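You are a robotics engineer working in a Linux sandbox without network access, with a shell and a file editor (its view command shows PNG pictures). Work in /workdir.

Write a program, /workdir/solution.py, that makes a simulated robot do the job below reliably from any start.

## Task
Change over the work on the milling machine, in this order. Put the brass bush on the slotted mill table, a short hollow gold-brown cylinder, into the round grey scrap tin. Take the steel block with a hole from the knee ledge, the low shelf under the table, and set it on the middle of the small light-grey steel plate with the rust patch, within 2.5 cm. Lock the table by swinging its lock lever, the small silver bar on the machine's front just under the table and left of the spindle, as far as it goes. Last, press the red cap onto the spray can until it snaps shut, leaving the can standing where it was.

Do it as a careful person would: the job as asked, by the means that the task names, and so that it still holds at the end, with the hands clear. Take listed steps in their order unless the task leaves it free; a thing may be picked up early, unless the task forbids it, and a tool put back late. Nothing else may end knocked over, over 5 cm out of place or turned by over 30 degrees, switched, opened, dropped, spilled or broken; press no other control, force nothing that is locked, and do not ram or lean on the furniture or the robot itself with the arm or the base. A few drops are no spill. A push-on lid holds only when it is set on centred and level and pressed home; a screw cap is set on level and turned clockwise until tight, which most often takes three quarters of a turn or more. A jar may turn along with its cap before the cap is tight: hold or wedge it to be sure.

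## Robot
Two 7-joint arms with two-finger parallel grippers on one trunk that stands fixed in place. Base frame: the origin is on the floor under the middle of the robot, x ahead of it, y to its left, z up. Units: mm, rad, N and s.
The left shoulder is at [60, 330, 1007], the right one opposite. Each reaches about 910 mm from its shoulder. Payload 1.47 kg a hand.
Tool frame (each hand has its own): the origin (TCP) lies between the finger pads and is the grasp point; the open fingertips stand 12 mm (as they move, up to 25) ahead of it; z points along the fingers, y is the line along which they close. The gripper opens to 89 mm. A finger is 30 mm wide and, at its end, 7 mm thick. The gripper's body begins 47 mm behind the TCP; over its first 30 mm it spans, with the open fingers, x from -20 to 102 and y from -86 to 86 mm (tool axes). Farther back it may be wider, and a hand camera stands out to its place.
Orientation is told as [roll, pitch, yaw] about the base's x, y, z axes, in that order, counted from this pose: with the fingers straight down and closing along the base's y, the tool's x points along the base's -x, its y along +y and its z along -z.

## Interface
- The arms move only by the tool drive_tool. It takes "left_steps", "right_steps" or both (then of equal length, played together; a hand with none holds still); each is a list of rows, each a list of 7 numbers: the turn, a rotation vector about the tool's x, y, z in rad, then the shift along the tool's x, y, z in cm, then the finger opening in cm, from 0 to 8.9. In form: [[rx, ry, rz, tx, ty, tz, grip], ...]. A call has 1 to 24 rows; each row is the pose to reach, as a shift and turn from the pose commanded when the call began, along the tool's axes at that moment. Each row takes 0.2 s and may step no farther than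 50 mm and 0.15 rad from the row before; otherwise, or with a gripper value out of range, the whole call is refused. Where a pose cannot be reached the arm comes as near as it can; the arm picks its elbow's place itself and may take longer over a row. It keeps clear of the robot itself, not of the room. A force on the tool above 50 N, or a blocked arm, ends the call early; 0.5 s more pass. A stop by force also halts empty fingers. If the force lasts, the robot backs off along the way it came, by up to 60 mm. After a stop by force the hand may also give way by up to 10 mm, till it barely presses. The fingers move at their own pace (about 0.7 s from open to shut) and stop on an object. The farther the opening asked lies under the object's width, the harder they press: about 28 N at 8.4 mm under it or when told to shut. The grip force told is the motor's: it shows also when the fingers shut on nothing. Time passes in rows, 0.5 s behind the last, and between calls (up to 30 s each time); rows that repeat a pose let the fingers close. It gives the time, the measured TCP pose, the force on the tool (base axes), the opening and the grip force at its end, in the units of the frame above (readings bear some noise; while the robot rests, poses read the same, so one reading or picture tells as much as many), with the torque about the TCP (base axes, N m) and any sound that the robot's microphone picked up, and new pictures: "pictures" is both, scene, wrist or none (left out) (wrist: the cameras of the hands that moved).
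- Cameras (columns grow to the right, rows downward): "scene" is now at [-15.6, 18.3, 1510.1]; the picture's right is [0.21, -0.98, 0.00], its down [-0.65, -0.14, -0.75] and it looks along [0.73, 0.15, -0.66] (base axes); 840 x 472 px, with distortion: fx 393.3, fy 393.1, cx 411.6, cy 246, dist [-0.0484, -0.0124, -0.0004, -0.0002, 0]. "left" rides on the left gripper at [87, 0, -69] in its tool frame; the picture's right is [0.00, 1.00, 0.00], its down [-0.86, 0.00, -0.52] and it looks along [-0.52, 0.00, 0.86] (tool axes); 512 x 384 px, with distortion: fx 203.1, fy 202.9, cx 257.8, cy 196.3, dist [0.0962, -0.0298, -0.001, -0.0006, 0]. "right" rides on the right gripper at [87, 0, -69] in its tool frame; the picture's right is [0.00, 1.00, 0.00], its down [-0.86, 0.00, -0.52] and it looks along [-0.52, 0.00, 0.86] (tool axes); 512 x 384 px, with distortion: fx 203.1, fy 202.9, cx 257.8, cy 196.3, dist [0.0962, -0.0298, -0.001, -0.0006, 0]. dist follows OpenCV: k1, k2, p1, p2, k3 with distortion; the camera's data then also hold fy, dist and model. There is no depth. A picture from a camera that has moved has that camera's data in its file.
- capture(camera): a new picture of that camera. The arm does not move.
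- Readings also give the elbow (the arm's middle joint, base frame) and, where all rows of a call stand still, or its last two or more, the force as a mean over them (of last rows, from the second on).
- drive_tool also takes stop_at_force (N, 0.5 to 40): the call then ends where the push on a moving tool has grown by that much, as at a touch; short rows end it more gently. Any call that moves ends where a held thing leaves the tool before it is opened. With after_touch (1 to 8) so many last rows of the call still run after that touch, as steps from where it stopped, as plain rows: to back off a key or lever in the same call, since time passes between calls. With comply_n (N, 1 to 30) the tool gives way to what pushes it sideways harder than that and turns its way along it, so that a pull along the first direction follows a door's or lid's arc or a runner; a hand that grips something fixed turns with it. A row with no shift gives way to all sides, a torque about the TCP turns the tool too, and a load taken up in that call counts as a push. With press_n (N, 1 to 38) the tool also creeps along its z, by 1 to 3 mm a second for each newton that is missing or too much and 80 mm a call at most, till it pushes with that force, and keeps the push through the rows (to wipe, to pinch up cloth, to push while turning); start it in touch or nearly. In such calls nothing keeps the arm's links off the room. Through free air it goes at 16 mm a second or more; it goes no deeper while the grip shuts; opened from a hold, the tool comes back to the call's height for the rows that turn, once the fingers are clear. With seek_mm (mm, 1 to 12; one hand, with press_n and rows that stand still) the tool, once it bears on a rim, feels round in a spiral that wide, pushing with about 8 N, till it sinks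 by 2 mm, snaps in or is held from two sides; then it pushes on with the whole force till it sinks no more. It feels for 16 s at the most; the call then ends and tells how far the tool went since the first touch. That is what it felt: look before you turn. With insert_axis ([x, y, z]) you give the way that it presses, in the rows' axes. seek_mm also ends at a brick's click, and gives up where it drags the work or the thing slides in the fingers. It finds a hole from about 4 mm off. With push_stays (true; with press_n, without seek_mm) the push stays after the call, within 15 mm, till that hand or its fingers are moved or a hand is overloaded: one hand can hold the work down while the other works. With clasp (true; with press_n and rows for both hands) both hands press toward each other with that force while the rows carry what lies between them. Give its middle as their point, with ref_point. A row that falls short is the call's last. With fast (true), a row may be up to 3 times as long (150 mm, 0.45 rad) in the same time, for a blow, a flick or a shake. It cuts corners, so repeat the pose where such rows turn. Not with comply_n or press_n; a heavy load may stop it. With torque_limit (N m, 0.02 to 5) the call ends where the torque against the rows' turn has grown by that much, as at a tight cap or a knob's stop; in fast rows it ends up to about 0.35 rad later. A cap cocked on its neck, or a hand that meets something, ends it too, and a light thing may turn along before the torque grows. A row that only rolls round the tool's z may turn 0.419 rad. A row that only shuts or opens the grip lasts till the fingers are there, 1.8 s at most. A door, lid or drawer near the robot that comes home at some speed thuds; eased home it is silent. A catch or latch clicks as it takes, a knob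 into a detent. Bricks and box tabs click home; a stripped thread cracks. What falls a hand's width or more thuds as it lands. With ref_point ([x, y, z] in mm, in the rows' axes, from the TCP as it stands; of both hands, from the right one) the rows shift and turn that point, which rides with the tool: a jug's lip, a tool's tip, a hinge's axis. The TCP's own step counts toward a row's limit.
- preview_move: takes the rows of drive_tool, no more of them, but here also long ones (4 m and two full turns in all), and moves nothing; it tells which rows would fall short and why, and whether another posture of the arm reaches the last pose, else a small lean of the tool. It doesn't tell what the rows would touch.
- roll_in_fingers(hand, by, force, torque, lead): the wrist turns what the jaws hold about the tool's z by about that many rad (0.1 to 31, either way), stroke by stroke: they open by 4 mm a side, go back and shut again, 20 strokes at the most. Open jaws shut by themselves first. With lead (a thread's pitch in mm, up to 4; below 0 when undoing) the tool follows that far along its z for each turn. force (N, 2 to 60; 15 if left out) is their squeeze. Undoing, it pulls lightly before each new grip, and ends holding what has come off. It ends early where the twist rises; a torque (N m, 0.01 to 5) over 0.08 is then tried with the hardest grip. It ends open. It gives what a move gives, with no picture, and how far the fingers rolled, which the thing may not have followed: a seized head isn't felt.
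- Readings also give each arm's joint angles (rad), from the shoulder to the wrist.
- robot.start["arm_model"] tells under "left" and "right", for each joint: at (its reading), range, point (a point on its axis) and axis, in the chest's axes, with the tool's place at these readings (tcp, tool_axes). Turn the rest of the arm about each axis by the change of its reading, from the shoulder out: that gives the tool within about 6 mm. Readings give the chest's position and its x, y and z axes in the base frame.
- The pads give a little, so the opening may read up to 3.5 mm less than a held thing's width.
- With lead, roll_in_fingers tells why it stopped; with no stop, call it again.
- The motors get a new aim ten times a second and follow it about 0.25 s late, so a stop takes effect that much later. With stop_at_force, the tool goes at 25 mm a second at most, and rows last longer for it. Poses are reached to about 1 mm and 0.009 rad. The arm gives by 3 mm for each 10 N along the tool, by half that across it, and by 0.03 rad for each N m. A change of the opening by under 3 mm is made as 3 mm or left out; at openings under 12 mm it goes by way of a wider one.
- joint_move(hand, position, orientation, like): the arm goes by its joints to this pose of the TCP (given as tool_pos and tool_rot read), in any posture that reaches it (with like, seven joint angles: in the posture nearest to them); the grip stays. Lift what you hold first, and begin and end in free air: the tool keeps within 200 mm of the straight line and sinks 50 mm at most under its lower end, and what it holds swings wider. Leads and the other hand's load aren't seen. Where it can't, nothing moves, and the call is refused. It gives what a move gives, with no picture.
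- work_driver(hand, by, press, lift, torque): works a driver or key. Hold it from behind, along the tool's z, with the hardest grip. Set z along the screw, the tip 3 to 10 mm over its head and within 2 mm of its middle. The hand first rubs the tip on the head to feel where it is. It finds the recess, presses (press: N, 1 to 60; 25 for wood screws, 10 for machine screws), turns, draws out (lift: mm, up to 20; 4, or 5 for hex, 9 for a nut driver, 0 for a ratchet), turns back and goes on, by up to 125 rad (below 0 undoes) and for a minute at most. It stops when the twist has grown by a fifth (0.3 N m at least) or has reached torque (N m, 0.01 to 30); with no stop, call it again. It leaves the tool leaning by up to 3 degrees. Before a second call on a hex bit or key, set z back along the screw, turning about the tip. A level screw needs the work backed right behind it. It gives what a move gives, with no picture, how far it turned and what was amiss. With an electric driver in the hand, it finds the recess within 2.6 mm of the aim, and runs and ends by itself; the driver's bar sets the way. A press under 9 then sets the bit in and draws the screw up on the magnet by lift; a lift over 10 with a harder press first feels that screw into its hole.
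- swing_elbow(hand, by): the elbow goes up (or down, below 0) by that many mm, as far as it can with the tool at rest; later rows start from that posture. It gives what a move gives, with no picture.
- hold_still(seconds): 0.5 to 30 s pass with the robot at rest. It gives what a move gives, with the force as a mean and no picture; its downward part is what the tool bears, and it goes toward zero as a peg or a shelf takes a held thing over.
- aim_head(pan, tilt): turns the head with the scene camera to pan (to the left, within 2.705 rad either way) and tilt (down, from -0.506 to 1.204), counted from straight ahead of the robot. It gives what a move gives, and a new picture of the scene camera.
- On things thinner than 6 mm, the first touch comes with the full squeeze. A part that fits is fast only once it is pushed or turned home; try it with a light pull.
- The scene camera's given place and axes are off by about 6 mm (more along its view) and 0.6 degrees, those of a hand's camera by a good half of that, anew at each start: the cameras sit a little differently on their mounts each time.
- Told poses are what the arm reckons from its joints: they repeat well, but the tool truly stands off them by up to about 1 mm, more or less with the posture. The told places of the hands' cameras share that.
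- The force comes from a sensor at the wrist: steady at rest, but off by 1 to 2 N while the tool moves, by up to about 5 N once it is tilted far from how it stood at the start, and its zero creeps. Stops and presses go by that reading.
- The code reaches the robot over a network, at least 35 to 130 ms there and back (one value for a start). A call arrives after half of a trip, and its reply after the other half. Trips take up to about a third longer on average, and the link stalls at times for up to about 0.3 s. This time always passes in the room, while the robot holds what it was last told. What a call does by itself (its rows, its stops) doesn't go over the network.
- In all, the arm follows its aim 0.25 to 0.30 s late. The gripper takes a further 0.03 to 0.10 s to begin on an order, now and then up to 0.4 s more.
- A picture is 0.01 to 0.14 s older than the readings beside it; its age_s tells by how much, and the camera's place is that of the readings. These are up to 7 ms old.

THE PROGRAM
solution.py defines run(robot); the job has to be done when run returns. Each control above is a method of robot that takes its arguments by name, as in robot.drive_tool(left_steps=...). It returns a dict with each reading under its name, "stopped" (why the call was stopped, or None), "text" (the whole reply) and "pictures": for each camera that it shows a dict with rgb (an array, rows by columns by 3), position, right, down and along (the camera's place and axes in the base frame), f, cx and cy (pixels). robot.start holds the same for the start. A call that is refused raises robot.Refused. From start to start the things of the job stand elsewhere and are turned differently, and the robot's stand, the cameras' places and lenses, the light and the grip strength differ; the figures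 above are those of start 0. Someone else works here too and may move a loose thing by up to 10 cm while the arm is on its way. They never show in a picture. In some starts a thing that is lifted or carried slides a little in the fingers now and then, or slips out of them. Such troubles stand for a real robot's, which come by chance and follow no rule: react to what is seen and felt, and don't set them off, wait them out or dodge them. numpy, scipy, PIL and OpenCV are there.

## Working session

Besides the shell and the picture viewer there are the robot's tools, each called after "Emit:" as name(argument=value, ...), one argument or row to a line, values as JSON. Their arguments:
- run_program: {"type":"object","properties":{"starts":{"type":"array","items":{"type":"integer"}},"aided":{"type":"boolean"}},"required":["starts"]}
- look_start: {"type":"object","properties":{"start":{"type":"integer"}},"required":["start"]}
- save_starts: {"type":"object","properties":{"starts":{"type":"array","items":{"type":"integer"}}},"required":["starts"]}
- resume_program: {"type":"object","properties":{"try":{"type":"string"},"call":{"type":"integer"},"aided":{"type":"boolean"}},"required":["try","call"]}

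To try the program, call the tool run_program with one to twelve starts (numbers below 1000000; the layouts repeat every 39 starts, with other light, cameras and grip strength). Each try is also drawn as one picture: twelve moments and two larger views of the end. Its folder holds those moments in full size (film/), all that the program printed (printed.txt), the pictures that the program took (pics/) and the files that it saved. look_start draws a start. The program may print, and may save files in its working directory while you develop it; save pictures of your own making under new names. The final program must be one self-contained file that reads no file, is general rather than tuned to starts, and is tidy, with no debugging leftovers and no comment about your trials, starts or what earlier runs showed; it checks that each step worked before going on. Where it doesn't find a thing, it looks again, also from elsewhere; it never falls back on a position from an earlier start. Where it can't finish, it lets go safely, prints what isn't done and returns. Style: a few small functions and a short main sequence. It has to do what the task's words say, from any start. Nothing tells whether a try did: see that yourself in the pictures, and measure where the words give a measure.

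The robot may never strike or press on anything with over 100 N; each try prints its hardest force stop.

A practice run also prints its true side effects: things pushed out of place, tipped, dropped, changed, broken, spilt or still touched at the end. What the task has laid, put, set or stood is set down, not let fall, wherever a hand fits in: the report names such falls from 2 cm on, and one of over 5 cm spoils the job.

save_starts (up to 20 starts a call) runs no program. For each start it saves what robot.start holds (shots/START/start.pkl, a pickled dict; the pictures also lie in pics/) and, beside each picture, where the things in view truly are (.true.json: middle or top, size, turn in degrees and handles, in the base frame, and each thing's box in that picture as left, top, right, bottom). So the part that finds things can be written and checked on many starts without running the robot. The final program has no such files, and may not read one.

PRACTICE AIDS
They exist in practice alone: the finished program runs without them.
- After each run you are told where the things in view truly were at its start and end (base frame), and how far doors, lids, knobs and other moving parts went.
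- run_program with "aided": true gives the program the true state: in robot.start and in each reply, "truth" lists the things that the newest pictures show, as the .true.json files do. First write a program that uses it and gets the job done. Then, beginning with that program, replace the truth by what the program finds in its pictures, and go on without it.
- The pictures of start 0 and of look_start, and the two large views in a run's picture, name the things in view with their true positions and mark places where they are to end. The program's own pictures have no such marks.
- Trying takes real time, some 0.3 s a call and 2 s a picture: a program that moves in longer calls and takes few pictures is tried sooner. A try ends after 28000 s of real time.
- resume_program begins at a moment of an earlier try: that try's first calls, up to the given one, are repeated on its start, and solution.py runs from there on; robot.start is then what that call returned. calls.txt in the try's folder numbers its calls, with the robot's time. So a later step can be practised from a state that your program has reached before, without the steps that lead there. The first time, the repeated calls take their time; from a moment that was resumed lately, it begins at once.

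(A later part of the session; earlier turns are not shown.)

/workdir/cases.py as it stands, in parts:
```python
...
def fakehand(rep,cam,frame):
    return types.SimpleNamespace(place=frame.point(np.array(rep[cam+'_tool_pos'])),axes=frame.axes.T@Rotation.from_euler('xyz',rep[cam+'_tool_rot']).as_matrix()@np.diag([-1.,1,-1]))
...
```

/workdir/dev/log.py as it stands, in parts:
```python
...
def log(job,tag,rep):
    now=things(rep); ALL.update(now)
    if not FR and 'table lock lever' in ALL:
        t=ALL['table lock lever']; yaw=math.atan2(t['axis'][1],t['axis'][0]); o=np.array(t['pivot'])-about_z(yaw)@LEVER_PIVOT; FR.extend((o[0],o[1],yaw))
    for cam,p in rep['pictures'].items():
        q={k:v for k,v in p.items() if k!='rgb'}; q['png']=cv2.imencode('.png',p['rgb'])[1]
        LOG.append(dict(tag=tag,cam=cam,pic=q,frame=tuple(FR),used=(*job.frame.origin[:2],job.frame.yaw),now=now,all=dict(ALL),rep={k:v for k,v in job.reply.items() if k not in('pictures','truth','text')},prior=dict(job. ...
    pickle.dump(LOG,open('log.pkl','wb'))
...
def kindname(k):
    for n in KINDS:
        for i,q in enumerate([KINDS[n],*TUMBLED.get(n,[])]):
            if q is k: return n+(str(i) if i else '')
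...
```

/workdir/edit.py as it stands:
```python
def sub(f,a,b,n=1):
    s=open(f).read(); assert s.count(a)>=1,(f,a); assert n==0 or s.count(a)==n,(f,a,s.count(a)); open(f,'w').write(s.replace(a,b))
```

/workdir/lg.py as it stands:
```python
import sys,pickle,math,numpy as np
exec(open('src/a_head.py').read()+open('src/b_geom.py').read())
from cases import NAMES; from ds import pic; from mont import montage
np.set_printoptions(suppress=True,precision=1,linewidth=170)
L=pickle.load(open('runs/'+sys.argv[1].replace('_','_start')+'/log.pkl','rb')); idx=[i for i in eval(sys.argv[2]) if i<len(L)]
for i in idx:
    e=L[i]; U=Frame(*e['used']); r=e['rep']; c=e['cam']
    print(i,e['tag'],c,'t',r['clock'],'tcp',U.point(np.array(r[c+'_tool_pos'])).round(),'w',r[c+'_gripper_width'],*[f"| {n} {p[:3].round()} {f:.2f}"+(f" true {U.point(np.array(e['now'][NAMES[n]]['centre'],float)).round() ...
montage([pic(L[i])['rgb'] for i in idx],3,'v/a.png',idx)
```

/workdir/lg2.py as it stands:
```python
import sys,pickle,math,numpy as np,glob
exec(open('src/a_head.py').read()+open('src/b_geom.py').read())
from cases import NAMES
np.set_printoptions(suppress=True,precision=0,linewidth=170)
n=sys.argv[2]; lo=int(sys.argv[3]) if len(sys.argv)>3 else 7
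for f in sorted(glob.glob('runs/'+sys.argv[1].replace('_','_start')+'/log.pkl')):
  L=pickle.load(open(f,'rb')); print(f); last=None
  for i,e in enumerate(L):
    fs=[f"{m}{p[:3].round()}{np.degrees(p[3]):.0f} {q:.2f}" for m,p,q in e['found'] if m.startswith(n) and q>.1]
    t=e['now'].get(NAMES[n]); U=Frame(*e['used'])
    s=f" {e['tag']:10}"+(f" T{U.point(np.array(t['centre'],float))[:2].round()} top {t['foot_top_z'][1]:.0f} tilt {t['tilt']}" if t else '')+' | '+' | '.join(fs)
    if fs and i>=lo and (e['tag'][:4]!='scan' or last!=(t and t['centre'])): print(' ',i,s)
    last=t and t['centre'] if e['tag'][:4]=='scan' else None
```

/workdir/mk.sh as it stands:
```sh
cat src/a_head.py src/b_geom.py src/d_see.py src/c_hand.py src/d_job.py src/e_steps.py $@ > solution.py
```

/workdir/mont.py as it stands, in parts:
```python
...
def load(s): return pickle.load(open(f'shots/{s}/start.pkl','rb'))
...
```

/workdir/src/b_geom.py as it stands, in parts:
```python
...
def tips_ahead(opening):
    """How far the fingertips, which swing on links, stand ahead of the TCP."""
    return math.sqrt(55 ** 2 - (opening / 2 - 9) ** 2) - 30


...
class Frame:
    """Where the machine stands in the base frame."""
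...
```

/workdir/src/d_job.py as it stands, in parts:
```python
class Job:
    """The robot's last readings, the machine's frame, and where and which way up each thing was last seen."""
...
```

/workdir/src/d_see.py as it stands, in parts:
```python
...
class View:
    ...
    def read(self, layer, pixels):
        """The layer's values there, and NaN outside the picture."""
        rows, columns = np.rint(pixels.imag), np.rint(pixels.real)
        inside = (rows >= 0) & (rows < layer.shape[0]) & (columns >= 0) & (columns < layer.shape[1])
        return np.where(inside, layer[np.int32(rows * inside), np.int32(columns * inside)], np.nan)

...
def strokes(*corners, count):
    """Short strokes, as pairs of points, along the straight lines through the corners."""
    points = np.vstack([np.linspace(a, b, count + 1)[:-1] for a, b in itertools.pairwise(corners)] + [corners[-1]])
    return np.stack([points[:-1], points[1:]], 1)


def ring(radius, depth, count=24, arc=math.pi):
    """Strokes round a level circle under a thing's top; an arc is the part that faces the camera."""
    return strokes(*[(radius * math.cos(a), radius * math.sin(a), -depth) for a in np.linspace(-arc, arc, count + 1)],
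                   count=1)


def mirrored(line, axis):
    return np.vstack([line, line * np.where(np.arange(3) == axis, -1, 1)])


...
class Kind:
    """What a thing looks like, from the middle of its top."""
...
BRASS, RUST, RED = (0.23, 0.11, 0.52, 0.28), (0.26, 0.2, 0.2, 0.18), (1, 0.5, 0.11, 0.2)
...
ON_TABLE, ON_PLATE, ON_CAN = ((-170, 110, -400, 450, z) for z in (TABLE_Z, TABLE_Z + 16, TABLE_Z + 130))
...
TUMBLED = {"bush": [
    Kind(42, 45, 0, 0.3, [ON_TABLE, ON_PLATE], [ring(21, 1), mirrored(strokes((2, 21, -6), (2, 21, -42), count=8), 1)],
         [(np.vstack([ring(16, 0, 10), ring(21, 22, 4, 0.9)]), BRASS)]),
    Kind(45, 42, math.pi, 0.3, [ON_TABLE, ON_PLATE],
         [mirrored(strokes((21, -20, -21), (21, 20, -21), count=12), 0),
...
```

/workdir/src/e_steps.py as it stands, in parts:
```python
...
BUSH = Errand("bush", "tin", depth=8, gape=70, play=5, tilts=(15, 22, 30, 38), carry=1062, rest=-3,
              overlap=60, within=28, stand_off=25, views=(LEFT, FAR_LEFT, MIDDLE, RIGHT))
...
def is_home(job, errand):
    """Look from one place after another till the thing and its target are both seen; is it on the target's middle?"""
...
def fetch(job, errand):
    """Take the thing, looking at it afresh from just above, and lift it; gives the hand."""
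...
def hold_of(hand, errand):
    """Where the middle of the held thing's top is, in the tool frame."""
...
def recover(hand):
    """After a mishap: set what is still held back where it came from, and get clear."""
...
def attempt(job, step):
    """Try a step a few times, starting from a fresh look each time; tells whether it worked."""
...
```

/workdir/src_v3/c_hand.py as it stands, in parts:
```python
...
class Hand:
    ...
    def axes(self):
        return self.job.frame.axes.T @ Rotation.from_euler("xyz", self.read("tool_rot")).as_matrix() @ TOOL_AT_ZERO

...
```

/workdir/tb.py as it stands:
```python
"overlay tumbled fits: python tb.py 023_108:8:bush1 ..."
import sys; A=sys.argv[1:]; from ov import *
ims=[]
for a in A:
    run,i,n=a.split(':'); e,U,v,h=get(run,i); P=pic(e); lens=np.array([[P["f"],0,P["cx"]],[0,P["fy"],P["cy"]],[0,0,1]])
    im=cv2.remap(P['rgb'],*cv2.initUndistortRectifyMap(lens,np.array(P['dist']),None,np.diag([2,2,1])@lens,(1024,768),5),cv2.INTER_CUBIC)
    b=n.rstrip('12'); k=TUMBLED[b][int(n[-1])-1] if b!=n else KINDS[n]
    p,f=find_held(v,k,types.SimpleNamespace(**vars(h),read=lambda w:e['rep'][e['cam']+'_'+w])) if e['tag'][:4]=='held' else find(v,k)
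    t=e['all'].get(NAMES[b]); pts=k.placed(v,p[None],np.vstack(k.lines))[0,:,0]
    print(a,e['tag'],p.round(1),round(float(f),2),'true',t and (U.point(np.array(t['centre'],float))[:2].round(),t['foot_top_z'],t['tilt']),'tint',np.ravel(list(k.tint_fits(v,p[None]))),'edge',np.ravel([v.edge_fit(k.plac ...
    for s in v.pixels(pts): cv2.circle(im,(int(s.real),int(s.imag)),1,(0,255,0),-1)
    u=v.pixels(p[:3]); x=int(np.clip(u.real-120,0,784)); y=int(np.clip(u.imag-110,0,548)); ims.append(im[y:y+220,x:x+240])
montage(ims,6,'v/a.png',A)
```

Emit:
run_program(
  starts=[108,200,201,202,203,204,205,206,207,208,209,210],
)

```text
start 108: the program ran to its end; ended at 243 s after 144 calls; force stops 0; side effects: none; picture: runs/026_start108/film.png
truly, at the start (base frame, mm): blind bush middle [665.0, 303.0, 978.0], turned -90.0 degrees; scrap tin middle [645.0, 452.0, 970.0], turned -90.0 degrees; half-chamfered steel block middle [492.0, 215.0, 746.0], turned -76.0 degrees; steel plate middle [665.0, 303.0, 948.0], turned -90.0 degrees; table lock lever middle [570.0, 215.0, 815.0], turned to 0.0 degrees (shut 0.0, open 70.0); penetrating oil can middle [679.0, -245.0, 1021.0], turned 29.0 degrees; lid middle [605.0, -80.0, 963.0], turned -90.0 degrees; quill lock lever middle [693.0, -48.0, 1332.0], turned to 0.0 degrees (shut 0.0, open 80.0); spindle middle [725.0, 80.0, 1168.0], turned to 0.0 degrees (shut 0.0, open 360.0); quill middle [725.0, 80.0, 1292.0], slid to -0.0 (shut 0.0, open 60.0); saddle lock lever middle [563.0, -122.0, 805.0], turned to 0.0 degrees (shut 0.0, open 70.0)
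truly, at the end (base frame, mm): blind bush middle [646.0, 453.0, 974.0], turned -75.0 degrees; scrap tin middle [645.0, 452.0, 970.0], turned -90.0 degrees; half-chamfered steel block middle [664.0, 302.0, 974.0], turned -92.0 degrees; steel plate middle [665.0, 303.0, 948.0], turned -90.0 degrees; table lock lever middle [570.0, 222.0, 806.0], turned to 70.0 degrees (shut 0.0, open 70.0); penetrating oil can middle [679.0, -245.0, 1021.0], turned 29.0 degrees; green tray middle [50.0, -870.0, 914.0], turned -89.0 degrees; red tray middle [330.0, -870.0, 914.0], turned -91.0 degrees; plug gauge middle [-126.0, -799.0, 908.0], turned -75.0 degrees
truly, parts that move: table lock lever turns from 0 (shut) to 70 (open) degrees: 0 at the start, 0 to 70 on the way, 70 at the end; quill lock lever turns from 0 (shut) to 80 (open) degrees: 0 at the start, 0 to 0 on the way, 0 at the end; spindle turns from 0 (shut) to 360 (open) degrees: 0 at the start, 0 to 0 on the way, 0 at the end; quill slides from 0 (shut) to 60 (open) mm: -0 at the start, -0 to -0 on the way, -0 at the end; saddle lock lever turns from 0 (shut) to 70 (open) degrees: 0 at the start, 0 to 0 on the way, 0 at the end; mill table slides from -60 (shut) to 60 (open) mm: 0 at the start, 0 to 0 on the way, 0 at the end; right table handwheel turns from 0 (shut) to 360 (open) degrees: 0 at the start, 0 to 0 on the way, 0 at the end; left table handwheel turns from 0 (shut) to 360 (open) degrees: 0 at the start, 0 to 0 on the way, 0 at the end
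All done.

start 200: the program ran to its end; ended at 273 s after 162 calls; force stops 0; side effects: none; picture: runs/026_start200/film.png
truly, at the start (base frame, mm): blind bush middle [715.0, 176.0, 978.0], turned -90.0 degrees; scrap tin middle [759.0, 377.0, 970.0], turned 163.0 degrees; half-chamfered steel block middle [586.0, 174.0, 747.0], turned -38.0 degrees; steel plate middle [715.0, 176.0, 948.0], turned -90.0 degrees; table lock lever middle [620.0, 165.0, 815.0], turned to 0.0 degrees (shut 0.0, open 70.0); penetrating oil can middle [665.0, -257.0, 1021.0], turned -63.0 degrees; quill lock lever middle [743.0, -98.0, 1332.0], turned to 0.0 degrees (shut 0.0, open 80.0); lid middle [655.0, -130.0, 963.0], turned -90.0 degrees
truly, at the end (base frame, mm): blind bush middle [754.0, 377.0, 974.0], turned -73.0 degrees; scrap tin middle [756.0, 377.0, 970.0], turned 164.0 degrees; half-chamfered steel block middle [718.0, 176.0, 974.0], turned -14.0 degrees; steel plate middle [715.0, 176.0, 948.0], turned -90.0 degrees; table lock lever middle [620.0, 172.0, 806.0], turned to 70.0 degrees (shut 0.0, open 70.0); penetrating oil can middle [666.0, -257.0, 1021.0], turned -63.0 degrees; green tray middle [100.0, -920.0, 914.0], turned -89.0 degrees; raw steel block middle [423.0, -840.0, 922.0], turned -89.0 degrees; plug gauge middle [-76.0, -849.0, 908.0], turned -75.0 degrees; red tray middle [380.0, -920.0, 914.0], turned -91.0 degrees
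truly, parts that move: table lock lever turns from 0 (shut) to 70 (open) degrees: 0 at the start, 0 to 70 on the way, 70 at the end; quill lock lever turns from 0 (shut) to 80 (open) degrees: 0 at the start, 0 to 0 on the way, 0 at the end; spindle turns from 0 (shut) to 360 (open) degrees: 0 at the start, 0 to 0 on the way, 0 at the end; quill slides from 0 (shut) to 60 (open) mm: -0 at the start, -0 to -0 on the way, -0 at the end; saddle lock lever turns from 0 (shut) to 70 (open) degrees: 0 at the start, 0 to 0 on the way, 0 at the end; mill table slides from -60 (shut) to 60 (open) mm: 0 at the start, 0 to 0 on the way, 0 at the end; right table handwheel turns from 0 (shut) to 360 (open) degrees: 0 at the start, 0 to 0 on the way, 0 at the end; left table handwheel turns from 0 (shut) to 360 (open) degrees: 0 at the start, 0 to 0 on the way, 0 at the end
scrap_bush: the left hand did not get through (stopped in row 3 (left hand): the held thing left the tool; the commanded pose is now the measured one)
All done.

start 201: the program ran to its end; ended at 239 s after 142 calls; force stops 0; side effects: none; picture: runs/026_start201/film.png
truly, at the start (base frame, mm): blind bush middle [715.0, 246.0, 978.0], turned -90.0 degrees; scrap tin middle [735.0, 395.0, 970.0], turned -180.0 degrees; half-chamfered steel block middle [584.0, 166.0, 747.0], turned -88.0 degrees; steel plate middle [715.0, 246.0, 948.0], turned -90.0 degrees; table lock lever middle [620.0, 165.0, 815.0], turned to 0.0 degrees (shut 0.0, open 70.0); penetrating oil can middle [759.0, -216.0, 1021.0], turned 97.0 degrees; quill lock lever middle [743.0, -98.0, 1332.0], turned to 0.0 degrees (shut 0.0, open 80.0)
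truly, at the end (base frame, mm): blind bush middle [736.0, 395.0, 974.0], turned -73.0 degrees; scrap tin middle [735.0, 395.0, 970.0], turned -180.0 degrees; half-chamfered steel block middle [720.0, 248.0, 974.0], turned -97.0 degrees; steel plate middle [715.0, 246.0, 948.0], turned -90.0 degrees; table lock lever middle [620.0, 172.0, 806.0], turned to 70.0 degrees (shut 0.0, open 70.0); penetrating oil can middle [759.0, -216.0, 1021.0], turned 97.0 degrees; green tray middle [100.0, -920.0, 914.0], turned -89.0 degrees; plug gauge middle [-76.0, -849.0, 908.0], turned -75.0 degrees
truly, parts that move: table lock lever turns from 0 (shut) to 70 (open) degrees: 0 at the start, 0 to 70 on the way, 70 at the end; quill lock lever turns from 0 (shut) to 80 (open) degrees: 0 at the start, 0 to 0 on the way, 0 at the end; spindle turns from 0 (shut) to 360 (open) degrees: 0 at the start, 0 to 0 on the way, 0 at the end; quill slides from 0 (shut) to 60 (open) mm: -0 at the start, -0 to -0 on the way, -0 at the end; saddle lock lever turns from 0 (shut) to 70 (open) degrees: 0 at the start, 0 to 0 on the way, 0 at the end; mill table slides from -60 (shut) to 60 (open) mm: 0 at the start, 0 to 0 on the way, 0 at the end; right table handwheel turns from 0 (shut) to 360 (open) degrees: 0 at the start, 0 to 0 on the way, 0 at the end; left table handwheel turns from 0 (shut) to 360 (open) degrees: 0 at the start, 0 to 0 on the way, 0 at the end
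All done.

start 202: the program ran to its end; ended at 290 s after 164 calls; force stops 0; side effects: none; picture: runs/026_start202/film.png
truly, at the start (base frame, mm): blind bush middle [608.0, -311.0, 978.0], turned -135.0 degrees; scrap tin middle [733.0, -246.0, 970.0], turned -157.0 degrees; half-chamfered steel block middle [498.0, -260.0, 746.0], turned 143.0 degrees; steel plate middle [608.0, -311.0, 948.0], turned -135.0 degrees; table lock lever middle [555.0, -322.0, 815.0], turned to 0.0 degrees (shut 0.0, open 70.0); penetrating oil can middle [367.0, -755.0, 1021.0], turned 83.0 degrees; quill lock lever middle [456.0, -595.0, 1332.0], turned to 0.0 degrees (shut 0.0, open 80.0); spindle middle [569.0, -527.0, 1168.0], turned to 0.0 degrees (shut 0.0, open 360.0); lid middle [371.0, -555.0, 963.0], turned -135.0 degrees
truly, at the end (base frame, mm): blind bush middle [733.0, -249.0, 974.0], turned -126.0 degrees; scrap tin middle [732.0, -247.0, 970.0], turned -157.0 degrees; half-chamfered steel block middle [608.0, -311.0, 974.0], turned 131.0 degrees; steel plate middle [608.0, -311.0, 948.0], turned -135.0 degrees; table lock lever middle [560.0, -317.0, 806.0], turned to 70.0 degrees (shut 0.0, open 70.0); penetrating oil can middle [367.0, -756.0, 1021.0], turned 83.0 degrees; raw steel block middle [-295.0, -893.0, 922.0], turned -134.0 degrees; raw steel block middle [-357.0, -831.0, 922.0], turned -143.0 degrees; flat file middle [287.0, -818.0, 947.0], turned -139.0 degrees; right table handwheel middle [172.0, -858.0, 858.0], turned to 0.0 degrees (shut 0.0, open 360.0)
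truly, parts that move: table lock lever turns from 0 (shut) to 70 (open) degrees: 0 at the start, 0 to 70 on the way, 70 at the end; quill lock lever turns from 0 (shut) to 80 (open) degrees: 0 at the start, 0 to 0 on the way, 0 at the end; spindle turns from 0 (shut) to 360 (open) degrees: 0 at the start, 0 to 0 on the way, 0 at the end; saddle lock lever turns from 0 (shut) to 70 (open) degrees: 0 at the start, 0 to 0 on the way, 0 at the end; feed lever turns from 0 (shut) to 66 (open) degrees: -0 at the start, -0 to -0 on the way, -0 at the end; mill table slides from -60 (shut) to 60 (open) mm: 0 at the start, 0 to 0 on the way, 0 at the end; right table handwheel turns from 0 (shut) to 360 (open) degrees: 0 at the start, 0 to 0 on the way, 0 at the end; orange air gun trigger turns from 0 (shut) to 14 (open) degrees: -0 at the start, -0 to -0 on the way, -0 at the end
All done.

start 203: the program ran to its end; ended at 250 s after 141 calls; force stops 0; side effects: none; picture: runs/026_start203/film.png
truly, at the start (base frame, mm): blind bush middle [665.0, 184.0, 978.0], turned -90.0 degrees; scrap tin middle [589.0, 367.0, 970.0], turned 171.0 degrees; half-chamfered steel block middle [492.0, 165.0, 746.0], turned -76.0 degrees; steel plate middle [665.0, 184.0, 948.0], turned -90.0 degrees; table lock lever middle [570.0, 165.0, 815.0], turned to 0.0 degrees (shut 0.0, open 70.0); penetrating oil can middle [637.0, -278.0, 1021.0], turned 108.0 degrees; quill lock lever middle [693.0, -98.0, 1332.0], turned to 0.0 degrees (shut 0.0, open 80.0); lid middle [605.0, -130.0, 963.0], turned -90.0 degrees; quill middle [725.0, 30.0, 1292.0], slid to -0.0 (shut 0.0, open 60.0); spindle middle [725.0, 30.0, 1168.0], turned to 0.0 degrees (shut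 0.0, open 360.0)
truly, at the end (base frame, mm): blind bush middle [590.0, 367.0, 974.0], turned -73.0 degrees; scrap tin middle [589.0, 367.0, 970.0], turned 171.0 degrees; half-chamfered steel block middle [666.0, 185.0, 974.0], turned -104.0 degrees; steel plate middle [665.0, 184.0, 948.0], turned -90.0 degrees; table lock lever middle [570.0, 172.0, 806.0], turned to 70.0 degrees (shut 0.0, open 70.0); penetrating oil can middle [636.0, -278.0, 1021.0], turned 108.0 degrees; raw steel block middle [373.0, -840.0, 922.0], turned -89.0 degrees; green tray middle [50.0, -920.0, 914.0], turned -89.0 degrees; red tray middle [330.0, -920.0, 914.0], turned -91.0 degrees; raw steel block middle [373.0, -920.0, 922.0], turned -86.0 degrees; raw steel block middle [373.0, -1000.0, 922.0], turned -83.0 degrees
truly, parts that move: table lock lever turns from 0 (shut) to 70 (open) degrees: 0 at the start, 0 to 70 on the way, 70 at the end; quill lock lever turns from 0 (shut) to 80 (open) degrees: 0 at the start, 0 to 0 on the way, 0 at the end; quill slides from 0 (shut) to 60 (open) mm: -0 at the start, -0 to -0 on the way, -0 at the end; spindle turns from 0 (shut) to 360 (open) degrees: 0 at the start, 0 to 0 on the way, 0 at the end; left table handwheel turns from 0 (shut) to 360 (open) degrees: 0 at the start, 0 to 0 on the way, 0 at the end; saddle lock lever turns from 0 (shut) to 70 (open) degrees: 0 at the start, 0 to 0 on the way, 0 at the end; mill table slides from -60 (shut) to 60 (open) mm: 0 at the start, 0 to 0 on the way, 0 at the end; right table handwheel turns from 0 (shut) to 360 (open) degrees: 0 at the start, 0 to 0 on the way, 0 at the end
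All done.

start 204: the program ran to its end; ended at 271 s after 152 calls; force stops 0; side effects: none; picture: runs/026_start204/film.png
truly, at the start (base frame, mm): blind bush middle [665.0, 279.0, 978.0], turned -90.0 degrees; scrap tin middle [650.0, 446.0, 970.0], turned 178.0 degrees; half-chamfered steel block middle [515.0, 223.0, 746.0], turned 92.0 degrees; steel plate middle [665.0, 279.0, 948.0], turned -90.0 degrees; table lock lever middle [570.0, 215.0, 815.0], turned to 0.0 degrees (shut 0.0, open 70.0); penetrating oil can middle [766.0, -192.0, 1021.0], turned -163.0 degrees; quill lock lever middle [693.0, -48.0, 1332.0], turned to 0.0 degrees (shut 0.0, open 80.0); lid middle [605.0, -80.0, 963.0], turned -90.0 degrees; quill middle [725.0, 80.0, 1292.0], slid to -0.0 (shut 0.0, open 60.0); spindle middle [725.0, 80.0, 1168.0], turned to 0.0 degrees (shut 0.0, open 360.0)
truly, at the end (base frame, mm): blind bush middle [653.0, 449.0, 974.0], turned -69.0 degrees; scrap tin middle [650.0, 447.0, 970.0], turned 178.0 degrees; half-chamfered steel block middle [666.0, 280.0, 974.0], turned 135.0 degrees; steel plate middle [665.0, 279.0, 948.0], turned -90.0 degrees; table lock lever middle [570.0, 222.0, 806.0], turned to 70.0 degrees (shut 0.0, open 70.0); penetrating oil can middle [766.0, -192.0, 1021.0], turned -163.0 degrees; green tray middle [50.0, -870.0, 914.0], turned -89.0 degrees; red tray middle [330.0, -870.0, 914.0], turned -91.0 degrees; plug gauge middle [-126.0, -799.0, 908.0], turned -75.0 degrees
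truly, parts that move: table lock lever turns from 0 (shut) to 70 (open) degrees: 0 at the start, 0 to 70 on the way, 70 at the end; quill lock lever turns from 0 (shut) to 80 (open) degrees: 0 at the start, 0 to 0 on the way, 0 at the end; quill slides from 0 (shut) to 60 (open) mm: -0 at the start, -0 to -0 on the way, -0 at the end; spindle turns from 0 (shut) to 360 (open) degrees: 0 at the start, 0 to 0 on the way, 0 at the end; saddle lock lever turns from 0 (shut) to 70 (open) degrees: 0 at the start, 0 to 0 on the way, 0 at the end; mill table slides from -60 (shut) to 60 (open) mm: 0 at the start, 0 to 0 on the way, 0 at the end; right table handwheel turns from 0 (shut) to 360 (open) degrees: 0 at the start, 0 to 0 on the way, 0 at the end; left table handwheel turns from 0 (shut) to 360 (open) degrees: 0 at the start, 0 to 0 on the way, 0 at the end
All done.

start 205: the program ran to its end; ended at 275 s after 156 calls; force stops 0; side effects: none; picture: runs/026_start205/film.png
truly, at the start (base frame, mm): blind bush middle [602.0, 206.0, 978.0], turned -90.0 degrees; scrap tin middle [587.0, 401.0, 970.0], turned -173.0 degrees; half-chamfered steel block middle [492.0, 165.0, 746.0], turned -76.0 degrees; steel plate middle [602.0, 206.0, 948.0], turned -90.0 degrees; table lock lever middle [570.0, 165.0, 815.0], turned to 0.0 degrees (shut 0.0, open 70.0); penetrating oil can middle [713.0, -165.0, 1021.0], turned 113.0 degrees; quill lock lever middle [693.0, -98.0, 1332.0], turned to 0.0 degrees (shut 0.0, open 80.0); lid middle [605.0, -130.0, 963.0], turned -90.0 degrees; quill middle [725.0, 30.0, 1292.0], slid to -0.0 (shut 0.0, open 60.0); spindle middle [725.0, 30.0, 1168.0], turned to 0.0 degrees (shut 0.0, open 360.0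)
truly, at the end (base frame, mm): blind bush middle [588.0, 401.0, 974.0], turned -62.0 degrees; scrap tin middle [587.0, 401.0, 970.0], turned -173.0 degrees; half-chamfered steel block middle [601.0, 206.0, 974.0], turned -103.0 degrees; steel plate middle [602.0, 206.0, 948.0], turned -90.0 degrees; table lock lever middle [570.0, 172.0, 806.0], turned to 70.0 degrees (shut 0.0, open 70.0); penetrating oil can middle [713.0, -165.0, 1021.0], turned 113.0 degrees; raw steel block middle [373.0, -840.0, 922.0], turned -89.0 degrees; green tray middle [50.0, -920.0, 914.0], turned -89.0 degrees; red tray middle [330.0, -920.0, 914.0], turned -91.0 degrees
truly, parts that move: table lock lever turns from 0 (shut) to 70 (open) degrees: 0 at the start, 0 to 70 on the way, 70 at the end; quill lock lever turns from 0 (shut) to 80 (open) degrees: 0 at the start, 0 to 0 on the way, 0 at the end; quill slides from 0 (shut) to 60 (open) mm: -0 at the start, -0 to -0 on the way, -0 at the end; spindle turns from 0 (shut) to 360 (open) degrees: 0 at the start, 0 to 0 on the way, 0 at the end; saddle lock lever turns from 0 (shut) to 70 (open) degrees: 0 at the start, 0 to 0 on the way, 0 at the end; mill table slides from -60 (shut) to 60 (open) mm: 0 at the start, 0 to 0 on the way, 0 at the end; right table handwheel turns from 0 (shut) to 360 (open) degrees: 0 at the start, 0 to 0 on the way, 0 at the end; left table handwheel turns from 0 (shut) to 360 (open) degrees: 0 at the start, 0 to 0 on the way, 0 at the end
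scrap_bush: the fingers shut to 0 mm, not on the bush
All done.

start 206: the program ran to its end; ended at 236 s after 144 calls; force stops 0; side effects: none; picture: runs/026_start206/film.png
truly, at the start (base frame, mm): blind bush middle [665.0, 303.0, 978.0], turned -90.0 degrees; scrap tin middle [645.0, 451.0, 970.0], turned -90.0 degrees; half-chamfered steel block middle [492.0, 215.0, 746.0], turned -76.0 degrees; steel plate middle [665.0, 303.0, 948.0], turned -90.0 degrees; table lock lever middle [570.0, 215.0, 815.0], turned to 0.0 degrees (shut 0.0, open 70.0); penetrating oil can middle [777.0, -120.0, 1021.0], turned -150.0 degrees; lid middle [605.0, -80.0, 963.0], turned -90.0 degrees; quill lock lever middle [693.0, -48.0, 1332.0], turned to 0.0 degrees (shut 0.0, open 80.0); spindle middle [725.0, 80.0, 1168.0], turned to 0.0 degrees (shut 0.0, open 360.0); quill middle [725.0, 80.0, 1292.0], slid to -0.0 (shut 0.0, open 60.0)
truly, at the end (base frame, mm): blind bush middle [646.0, 453.0, 974.0], turned -75.0 degrees; scrap tin middle [645.0, 452.0, 970.0], turned -90.0 degrees; half-chamfered steel block middle [664.0, 302.0, 974.0], turned -93.0 degrees; steel plate middle [665.0, 303.0, 948.0], turned -90.0 degrees; table lock lever middle [570.0, 222.0, 806.0], turned to 70.0 degrees (shut 0.0, open 70.0); penetrating oil can middle [777.0, -121.0, 1021.0], turned -151.0 degrees; green tray middle [50.0, -870.0, 914.0], turned -89.0 degrees; red tray middle [330.0, -870.0, 914.0], turned -91.0 degrees; plug gauge middle [-126.0, -799.0, 908.0], turned -75.0 degrees
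truly, parts that move: table lock lever turns from 0 (shut) to 70 (open) degrees: 0 at the start, 0 to 70 on the way, 70 at the end; quill lock lever turns from 0 (shut) to 80 (open) degrees: 0 at the start, 0 to 0 on the way, 0 at the end; spindle turns from 0 (shut) to 360 (open) degrees: 0 at the start, 0 to 0 on the way, 0 at the end; quill slides from 0 (shut) to 60 (open) mm: -0 at the start, -0 to -0 on the way, -0 at the end; saddle lock lever turns from 0 (shut) to 70 (open) degrees: 0 at the start, 0 to 0 on the way, 0 at the end; mill table slides from -60 (shut) to 60 (open) mm: 0 at the start, 0 to 0 on the way, 0 at the end; right table handwheel turns from 0 (shut) to 360 (open) degrees: 0 at the start, 0 to 0 on the way, 0 at the end; left table handwheel turns from 0 (shut) to 360 (open) degrees: 0 at the start, 0 to 0 on the way, 0 at the end
All done.

start 207: the program ran to its end; ended at 140 s after 66 calls; force stops 0; side effects: none; picture: runs/026_start207/film.png
truly, at the start (base frame, mm): blind bush middle [665.0, 254.0, 978.0], turned -90.0 degrees; scrap tin middle [645.0, 403.0, 970.0], turned -90.0 degrees; half-chamfered steel block middle [532.0, 170.0, 747.0], turned 63.0 degrees; steel plate middle [665.0, 254.0, 948.0], turned -90.0 degrees; table lock lever middle [570.0, 165.0, 815.0], turned to 0.0 degrees (shut 0.0, open 70.0); penetrating oil can middle [708.0, -255.0, 1021.0], turned 174.0 degrees; lid middle [605.0, -130.0, 963.0], turned -90.0 degrees; quill middle [725.0, 30.0, 1292.0], slid to -0.0 (shut 0.0, open 60.0); spindle middle [725.0, 30.0, 1168.0], turned to 0.0 degrees (shut 0.0, open 360.0)
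truly, at the end (base frame, mm): blind bush middle [669.0, 150.0, 962.0], turned 87.0 degrees; scrap tin middle [645.0, 403.0, 970.0], turned -90.0 degrees; half-chamfered steel block middle [532.0, 170.0, 747.0], turned 63.0 degrees; steel plate middle [665.0, 254.0, 948.0], turned -90.0 degrees; table lock lever middle [570.0, 165.0, 815.0], turned to 0.0 degrees (shut 0.0, open 70.0); penetrating oil can middle [708.0, -255.0, 1021.0], turned 174.0 degrees; green tray middle [50.0, -920.0, 914.0], turned -89.0 degrees
truly, parts that move: table lock lever turns from 0 (shut) to 70 (open) degrees: 0 at the start, 0 to 0 on the way, 0 at the end; quill slides from 0 (shut) to 60 (open) mm: -0 at the start, -0 to -0 on the way, -0 at the end; spindle turns from 0 (shut) to 360 (open) degrees: 0 at the start, 0 to 0 on the way, 0 at the end; saddle lock lever turns from 0 (shut) to 70 (open) degrees: 0 at the start, 0 to 0 on the way, 0 at the end; mill table slides from -60 (shut) to 60 (open) mm: 0 at the start, 0 to 0 on the way, 0 at the end; right table handwheel turns from 0 (shut) to 360 (open) degrees: 0 at the start, 0 to 0 on the way, 0 at the end; left table handwheel turns from 0 (shut) to 360 (open) degrees: 0 at the start, 0 to 0 on the way, 0 at the end; saddle slides from -20 (shut) to 40 (open) mm: 0 at the start, 0 to 0 on the way, 0 at the end
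scrap_bush: the left hand did not get through (stopped in row 3 (left hand): the held thing left the tool; the commanded pose is now the measured one)
scrap_bush: no free way on from here
scrap_bush: no free way on from here
scrap_bush: no free way on from here
scrap_bush: no free way on from here
Not done: bush into the tin; block onto the plate; lock the table; cap onto the can

start 208: the program ran to its end; ended at 230 s after 139 calls; force stops 0; side effects: none; picture: runs/026_start208/film.png
truly, at the start (base frame, mm): blind bush middle [665.0, 242.0, 978.0], turned -90.0 degrees; scrap tin middle [643.0, 384.0, 970.0], turned 29.0 degrees; half-chamfered steel block middle [492.0, 165.0, 746.0], turned -76.0 degrees; steel plate middle [665.0, 242.0, 948.0], turned -90.0 degrees; table lock lever middle [570.0, 165.0, 815.0], turned to 0.0 degrees (shut 0.0, open 70.0); penetrating oil can middle [694.0, -276.0, 1021.0], turned -155.0 degrees; quill lock lever middle [693.0, -98.0, 1332.0], turned to 0.0 degrees (shut 0.0, open 80.0); lid middle [605.0, -130.0, 963.0], turned -90.0 degrees; quill middle [725.0, 30.0, 1292.0], slid to -0.0 (shut 0.0, open 60.0); spindle middle [725.0, 30.0, 1168.0], turned to 0.0 degrees (shut 0.0, open 360.0)
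truly, at the end (base frame, mm): blind bush middle [643.0, 384.0, 974.0], turned -76.0 degrees; scrap tin middle [643.0, 384.0, 970.0], turned 29.0 degrees; half-chamfered steel block middle [664.0, 242.0, 974.0], turned -99.0 degrees; steel plate middle [665.0, 242.0, 948.0], turned -90.0 degrees; table lock lever middle [570.0, 172.0, 806.0], turned to 70.0 degrees (shut 0.0, open 70.0); penetrating oil can middle [695.0, -276.0, 1021.0], turned -155.0 degrees; green tray middle [50.0, -920.0, 914.0], turned -89.0 degrees; plug gauge middle [-126.0, -849.0, 908.0], turned -75.0 degrees
truly, parts that move: table lock lever turns from 0 (shut) to 70 (open) degrees: 0 at the start, 0 to 70 on the way, 70 at the end; quill lock lever turns from 0 (shut) to 80 (open) degrees: 0 at the start, 0 to 0 on the way, 0 at the end; quill slides from 0 (shut) to 60 (open) mm: -0 at the start, -0 to -0 on the way, -0 at the end; spindle turns from 0 (shut) to 360 (open) degrees: 0 at the start, 0 to 0 on the way, 0 at the end; saddle lock lever turns from 0 (shut) to 70 (open) degrees: 0 at the start, 0 to 0 on the way, 0 at the end; mill table slides from -60 (shut) to 60 (open) mm: 0 at the start, 0 to 0 on the way, 0 at the end; right table handwheel turns from 0 (shut) to 360 (open) degrees: 0 at the start, 0 to 0 on the way, 0 at the end; left table handwheel turns from 0 (shut) to 360 (open) degrees: 0 at the start, 0 to 0 on the way, 0 at the end
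All done.

start 209: the program ran to its end; ended at 306 s after 175 calls; force stops 0; side effects: none; picture: runs/026_start209/film.png
truly, at the start (base frame, mm): blind bush middle [665.0, 233.0, 978.0], turned -90.0 degrees; scrap tin middle [708.0, 398.0, 970.0], turned 101.0 degrees; half-chamfered steel block middle [542.0, 173.0, 747.0], turned 33.0 degrees; steel plate middle [665.0, 233.0, 948.0], turned -90.0 degrees; table lock lever middle [570.0, 165.0, 815.0], turned to 0.0 degrees (shut 0.0, open 70.0); penetrating oil can middle [633.0, -223.0, 1021.0], turned 125.0 degrees; mains switch middle [558.0, -25.0, 1422.0], turned to 90.0 degrees (shut 0.0, open 90.0); quill lock lever middle [693.0, -98.0, 1332.0], turned to 0.0 degrees (shut 0.0, open 80.0); lid middle [605.0, -130.0, 963.0], turned -90.0 degrees; spindle middle [725.0, 30.0, 1168.0], turned to 0.0 degrees (shut 0.0, open 360.0); quill middle [725.0, 30.0, 1292.0], slid to -0.0 (shut 0.0, open 60.0)
truly, at the end (base frame, mm): blind bush middle [708.0, 401.0, 974.0], turned -66.0 degrees; scrap tin middle [708.0, 399.0, 970.0], turned 102.0 degrees; half-chamfered steel block middle [665.0, 234.0, 974.0], turned -9.0 degrees; steel plate middle [665.0, 233.0, 948.0], turned -90.0 degrees; table lock lever middle [570.0, 172.0, 806.0], turned to 70.0 degrees (shut 0.0, open 70.0); penetrating oil can middle [633.0, -223.0, 1021.0], turned 125.0 degrees; green tray middle [50.0, -920.0, 914.0], turned -89.0 degrees; plug gauge middle [-126.0, -849.0, 908.0], turned -75.0 degrees
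truly, parts that move: table lock lever turns from 0 (shut) to 70 (open) degrees: 0 at the start, 0 to 70 on the way, 70 at the end; mains switch turns from 0 (shut) to 90 (open) degrees: 90 at the start, 90 to 90 on the way, 90 at the end; quill lock lever turns from 0 (shut) to 80 (open) degrees: 0 at the start, 0 to 0 on the way, 0 at the end; spindle turns from 0 (shut) to 360 (open) degrees: 0 at the start, 0 to 0 on the way, 0 at the end; quill slides from 0 (shut) to 60 (open) mm: -0 at the start, -0 to -0 on the way, -0 at the end; saddle lock lever turns from 0 (shut) to 70 (open) degrees: 0 at the start, 0 to 0 on the way, 0 at the end; mill table slides from -60 (shut) to 60 (open) mm: 0 at the start, 0 to 0 on the way, 0 at the end; right table handwheel turns from 0 (shut) to 360 (open) degrees: 0 at the start, 0 to 0 on the way, 0 at the end
scrap_bush: the left hand did not get through (stopped in row 3 (left hand): the held thing left the tool; the commanded pose is now the measured one)
All done.

start 210: the program ran to its end; ended at 275 s after 158 calls; force stops 0; side effects: none; picture: runs/026_start210/film.png
truly, at the start (base frame, mm): blind bush middle [665.0, 230.0, 978.0], turned -90.0 degrees; scrap tin middle [682.0, 366.0, 970.0], turned -140.0 degrees; half-chamfered steel block middle [524.0, 175.0, 746.0], turned -75.0 degrees; steel plate middle [665.0, 230.0, 948.0], turned -90.0 degrees; table lock lever middle [570.0, 165.0, 815.0], turned to 0.0 degrees (shut 0.0, open 70.0); penetrating oil can middle [643.0, -238.0, 1021.0], turned 80.0 degrees; lid middle [605.0, -130.0, 963.0], turned -90.0 degrees; spindle middle [725.0, 30.0, 1168.0], turned to 0.0 degrees (shut 0.0, open 360.0); quill middle [725.0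, 30.0, 1292.0], slid to -0.0 (shut 0.0, open 60.0)
truly, at the end (base frame, mm): blind bush middle [678.0, 365.0, 974.0], turned -77.0 degrees; scrap tin middle [681.0, 366.0, 970.0], turned -140.0 degrees; half-chamfered steel block middle [667.0, 232.0, 974.0], turned -47.0 degrees; steel plate middle [665.0, 230.0, 948.0], turned -90.0 degrees; table lock lever middle [570.0, 172.0, 806.0], turned to 70.0 degrees (shut 0.0, open 70.0); penetrating oil can middle [642.0, -237.0, 1021.0], turned 81.0 degrees; green tray middle [50.0, -920.0, 914.0], turned -89.0 degrees
truly, parts that move: table lock lever turns from 0 (shut) to 70 (open) degrees: 0 at the start, 0 to 70 on the way, 70 at the end; spindle turns from 0 (shut) to 360 (open) degrees: 0 at the start, 0 to 0 on the way, 0 at the end; quill slides from 0 (shut) to 60 (open) mm: -0 at the start, -0 to -0 on the way, -0 at the end; saddle lock lever turns from 0 (shut) to 70 (open) degrees: 0 at the start, 0 to 0 on the way, 0 at the end; mill table slides from -60 (shut) to 60 (open) mm: 0 at the start, 0 to 0 on the way, 0 at the end; right table handwheel turns from 0 (shut) to 360 (open) degrees: 0 at the start, 0 to 0 on the way, 0 at the end; left table handwheel turns from 0 (shut) to 360 (open) degrees: 0 at the start, 0 to 0 on the way, 0 at the end; saddle slides from -20 (shut) to 40 (open) mm: 0 at the start, 0 to 0 on the way, 0 at the end
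All done.
```

```bash
cd /workdir && export OMP_NUM_THREADS=1 && cat > holds.py <<'E'
import sys,pickle,glob,math,numpy as np
exec(open('src/a_head.py').read()+open('src/b_geom.py').read())
from cases import fakehand
np.set_printoptions(suppress=True,precision=0,linewidth=170)
D=dict(bush=(8,42),block=(9,42),cap=(14,66)); R={n:[] for n in D}
for f in sorted(glob.glob(sys.argv[1]+'/log.pkl')):
    for i,e in enumerate(pickle.load(open(f,'rb'))):
        if e['tag'][:4]=='held' and e['found']:
            n=e['tag'][5:]; h=fakehand(e['rep'],e['cam'],Frame(*e['used'])); p=e['found'][0][1]
            plan=h.place+h.axes@(D[n][0]*h.axes[2]+[0,0,tips_ahead(D[n][1])-13]); R[n].append((float(p[2]-plan[2]),f.split('/')[1].replace('start','')+f':{i}',round(float(e['found'][0][2]),2)))
for n in R:
    z=np.array([r[0] for r in R[n]]); print(n,len(z),'dz pct',np.percentile(z,[0,2,10,50,90,100]).round(1).tolist(),[(round(a,1),b,c) for a,b,c in sorted(R[n])[:8]])
E
python holds.py 'runs/02[0-36]_*'; for s in 200 207 209; do sed -n 17,27p runs/026_start$s/calls.txt | tr '\n' ';'; echo; done; python lg2.py '026_20[079]' bush 7 | cut -c1-140 | head -24; python lg.py 026_207 'range(7,10)' >/dev/null
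```

```text
bush 80 dz pct [-19.6, -16.9, -1.4, 0.2, 1.2, 2.8] [(-19.6, '022_13:10', 0.67), (-18.8, '022_13:8', 0.58), (-15.6, '023_105:10', 0.54), (-5.1, '021_32:10', 0.68), (-3.3, '023_106:10', 0.69), (-2.0, '022_7:10', 0.77), (-2.0, '022_7:8', 0.75), (-1.8, '023_106:8', 0.71)]
block 78 dz pct [-3.4, -2.9, -1.3, 0.7, 2.4, 4.6] [(-3.4, '026_201:17', 0.56), (-3.0, '023_107:17', 0.6), (-2.8, '023_107:15', 0.64), (-2.7, '023_103:18', 0.62), (-2.6, '020_21:18', 0.65), (-2.2, '021_32:18', 0.68), (-1.9, '023_103:16', 0.61), (-1.5, '021_18:17', 0.63)]
cap 78 dz pct [-12.4, -12.2, -10.7, -5.1, 0.4, 1.3] [(-12.4, '021_32:24', 0.47), (-12.3, '021_19:24', 0.51), (-12.1, '022_10:27', 0.4), (-11.9, '021_36:25', 0.47), (-11.3, '021_22:23', 0.5), (-11.0, '022_13:23', 0.37), (-11.0, '021_26:23', 0.51), (-10.8, '020_17:23', 0.51)]
17 42.3 s drive_tool;18 44.8 s drive_tool;19 46.0 s drive_tool;20 46.0 s capture;21 48.4 s drive_tool;22 48.4 s capture;23 49.9 s drive_tool;24 53.0 s drive_tool;25 54.7 s drive_tool;26 55.6 s drive_tool;27 57.0 s drive_tool;
17 43.6 s drive_tool;18 43.7 s capture;19 45.0 s drive_tool;20 47.8 s drive_tool;21 49.4 s drive_tool;22 50.2 s drive_tool;23 51.4 s drive_tool;24 52.1 s drive_tool;25 53.9 s joint_move;26 55.5 s joint_move;27 57.4 s drive_tool;
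17 42.9 s drive_tool;18 45.5 s drive_tool;19 46.5 s drive_tool;20 46.6 s capture;21 48.0 s drive_tool;22 51.0 s drive_tool;23 52.8 s drive_tool;24 53.7 s drive_tool;25 55.0 s drive_tool;26 55.9 s drive_tool;27 58.0 s joint_move;
runs/026_start200/log.pkl
  7  look bush  | bush[ -20.  130. 1001.]0 0.72
  8  look bush  | bush[ -19.  130. 1001.]0 0.73
  10  look bush  | bush[ -34.  126. 1001.]0 0.70 | bush1[-56. 259. 985.]0 0.10 | bush2[-30. 125. 982.]147 0.34
  11  held bush  | bush[ -34.  125. 1062.]-14 0.72
  13  held bush  | bush[ -43.  345. 1061.]4 0.66
runs/026_start207/log.pkl
  7  look bush  | bush[ -63.  222. 1001.]0 0.81
  9  look bush  | bush[-65. 114. 985.]0 0.17 | bush1[-58. 117. 985.]0 0.37 | bush2[-56. 115. 998.]92 0.40
  10  look bush  | bush[-51. 114. 985.]0 0.16 | bush1[ -78.  116. 1001.]0 0.14 | bush2[-59. 112. 982.]90 0.41
  12  look bush  | bush[-57. 118. 985.]0 0.20 | bush1[-57. 117. 985.]0 0.36 | bush2[-58. 112. 982.]92 0.40
  14  look bush  | bush[-59. 118. 985.]0 0.19 | bush1[-57. 117. 985.]0 0.35 | bush2[-58. 112. 982.]91 0.40
  16  look bush  | bush[-51. 114. 985.]0 0.18 | bush1[-58. 117. 985.]0 0.33 | bush2[-58. 112. 982.]91 0.40
runs/026_start209/log.pkl
  7  look bush  | bush[ -58.  202. 1001.]0 0.78
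  9  look bush  | bush[ -56.  213. 1001.]0 0.78 | bush1[ -56.  214. 1001.]0 0.58 | bush2[-71. 214. 982.]-3 0.36
  10  held bush  | bush[ -57.  215. 1063.]-8 0.66
  12  held bush  | bush[ -37.  366. 1061.]6 0.67
```

View /workdir/v/a.png

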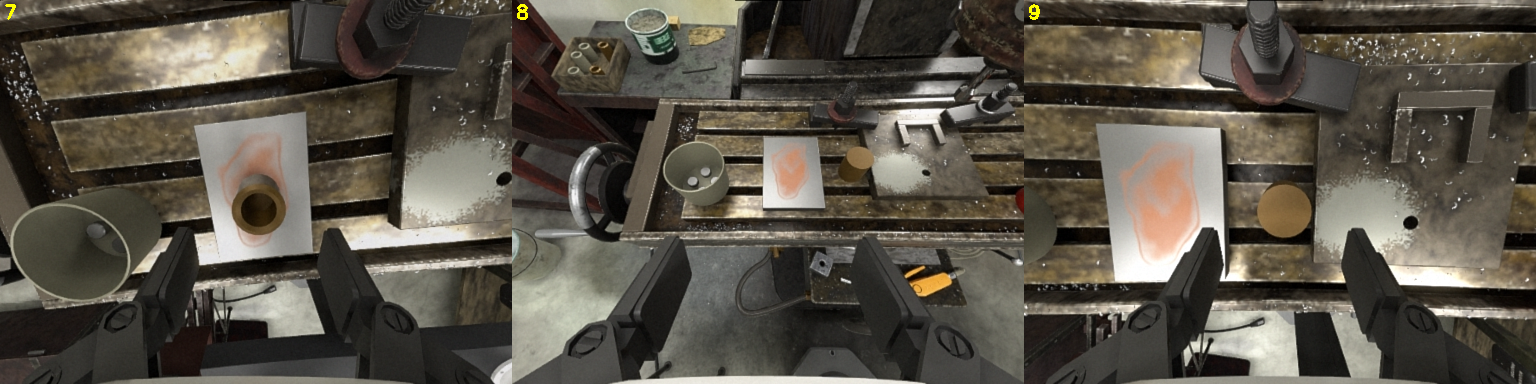

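```bash
cd /workdir && export OMP_NUM_THREADS=1 && python - <<'E'
from edit import sub
sub('src/d_see.py','''    Kind(42, 45, 0, 0.3, [ON_TABLE, ON_PLATE], [ring(21, 1), mirrored(strokes((2, 21, -6), (2, 21, -42), count=8), 1)],
         [(np.vstack([ring(16, 0, 10), ring(21, 22, 4, 0.9)]), BRASS)]),
''','''    Kind(42, 45, 0, 0.3, [ON_TABLE, ON_PLATE], [np.vstack([ring(21, 0), ring(21, 44, 6, 1.2)])],
         [(np.vstack([ring(17, 0, 10), ring(7, 0, 4)]), BRASS)]),
''')
E
python tb.py 023_108:{8,9,10}:bush1 026_207:{8,9,10,12}:bush1 026_207:{8,9}:bush2 024_4:8:bush1 024_8:8:bush1 025_6:9:bush1 | cut -c1-150; python lg2.py '025_*' bush 8 | grep -B0 "look\|held" | grep "tilt 9\|tilt 8" | cut -c1-170
cat > dev/exp.py <<'E'

def run(robot):
    job=Job(robot); attempt(job,find_work); fresh=False; par=int(abs(robot.start['left_tool_pos'][0])*10)%2; out=[]
    for k in range(10):
        BUSH.depth=(20,8)[(k+par)%2]
        try:
            if not fresh:
                p0=job.seen.get('bush'); is_home(job,BUSH)
                if p0 is not None: out.append('landed %s %s'%((job.seen['bush']-p0)[:3].round(),kindname(job.kinds['bush'])))
            fresh=False
            hand=fetch(job,BUSH); hold=hold_of(hand,BUSH)
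            out.append('d%d %.0f'%(BUSH.depth,(hand.axes@(hold-[0,0,tips_ahead(42)-13]))[2]-BUSH.depth)); fresh=True
        except Failed as e: out.append('d%d %s'%(BUSH.depth,'SLIP' if 'left the tool' in str(e) else str(e)[:24]))
        for hand in job.hands:
            with contextlib.suppress(Failed): recover(hand)
    print(' | '.join(out))
E
sh mk.sh dev/log.py dev/exp.py
```

```text
023_108:8:bush1 scan [-54.8 315.2 985.    0. ] 0.42 true None tint [0.73] edge [0.54]
023_108:9:bush1 scan [-55.7 316.  985.    0. ] 0.26 true None tint [0.8] edge [0.31]
023_108:10:bush1 scan [-51.8 316.6 985.    0. ] 0.68 true None tint [1.] edge [0.65]
026_207:8:bush1 scan [-57.8 118.4 985.    0. ] 0.5 true None tint [0.75] edge [0.62]
026_207:9:bush1 look bush [-57.8 117.8 985.    0. ] 0.66 true None tint [0.97] edge [0.65]
026_207:10:bush1 look bush [-56.9 118.1 985.    0. ] 0.47 true None tint [0.88] edge [0.5]
026_207:12:bush1 look bush [-57.8 118.1 985.    0. ] 0.63 true None tint [0.97] edge [0.61]
026_207:8:bush2 scan [-55.2 117.6 982.    0.9] 0.3 true None tint [0.8] edge [0.32 0.4 ]
026_207:9:bush2 look bush [-56.4 114.6 998.    1.6] 0.4 true None tint [0.93] edge [0.36 0.46]
024_4:8:bush1 scan [  33.1  238.6 1001.     0. ] 0.23 true (array([ 53., 238.]), [932.0, 989.0], 89) tint [0.88] edge [0.25]
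024_8:8:bush1 scan [-23.6 158.6 985.    0. ] 0.29 true (array([  1., 151.]), [955.0, 998.0], 91) tint [0.98] edge [0.28]
025_6:9:bush1 scan [-25.6 287.6 985.    0. ] 0.34 true (array([-24., 287.]), [940.0, 985.0], 0) tint [0.71] edge [0.45]
  10  look bush  T[-119.  244.] top 1005 tilt 91 | bush1[-129.  244.  985.]0 0.21 | bush2[-118.  242.  998.]78 0.55
  11  held bush  T[-118.  243.] top 1069 tilt 91 | bush2[-117.  240. 1063.]79 0.48
  13  held bush  T[-104.  366.] top 1068 tilt 91 | bush2[-104.  364. 1062.]101 0.47
  11  look bush  T[-107.  226.] top 999 tilt 90 | bush[-124.  222.  985.]0 0.16 | bush1[-119.  224.  985.]0 0.35 | bush2[-108.  227.  998.]104 0.60
  12  held bush  T[-106.  227.] top 1064 tilt 91 | bush2[-107.  227. 1063.]104 0.49
  14  held bush  T[-103.  380.] top 1063 tilt 90 | bush2[-103.  381. 1063.]98 0.49
  10  look bush  T[-118.  246.] top 1005 tilt 91 | bush1[-130.  247.  985.]0 0.26 | bush2[-119.  246.  998.]81 0.46
  11  look bush  T[-118.  246.] top 1005 tilt 91 | bush1[-128.  247.  985.]0 0.28 | bush2[-120.  246.  998.]82 0.47
  12  held bush  T[-118.  245.] top 1070 tilt 94 | bush2[-122.  245. 1057.]82 0.45
  14  held bush  T[-29. 362.] top 1074 tilt 94 | bush2[ -32.  361. 1061.]96 0.42
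  11  look bush  T[-152.  266.] top 985 tilt 90 | bush[-149.  273.  985.]0 0.12 | bush1[-151.  267.  985.]0 0.29 | bush2[-152.  265.  982.]179 0.50
  12  held bush  T[-152.  265.] top 1065 tilt 90 | bush2[-152.  266. 1057.]-1 0.45
  14  held bush  T[-163.  334.] top 1070 tilt 90 | bush2[-168.  335. 1058.]94 0.39
```

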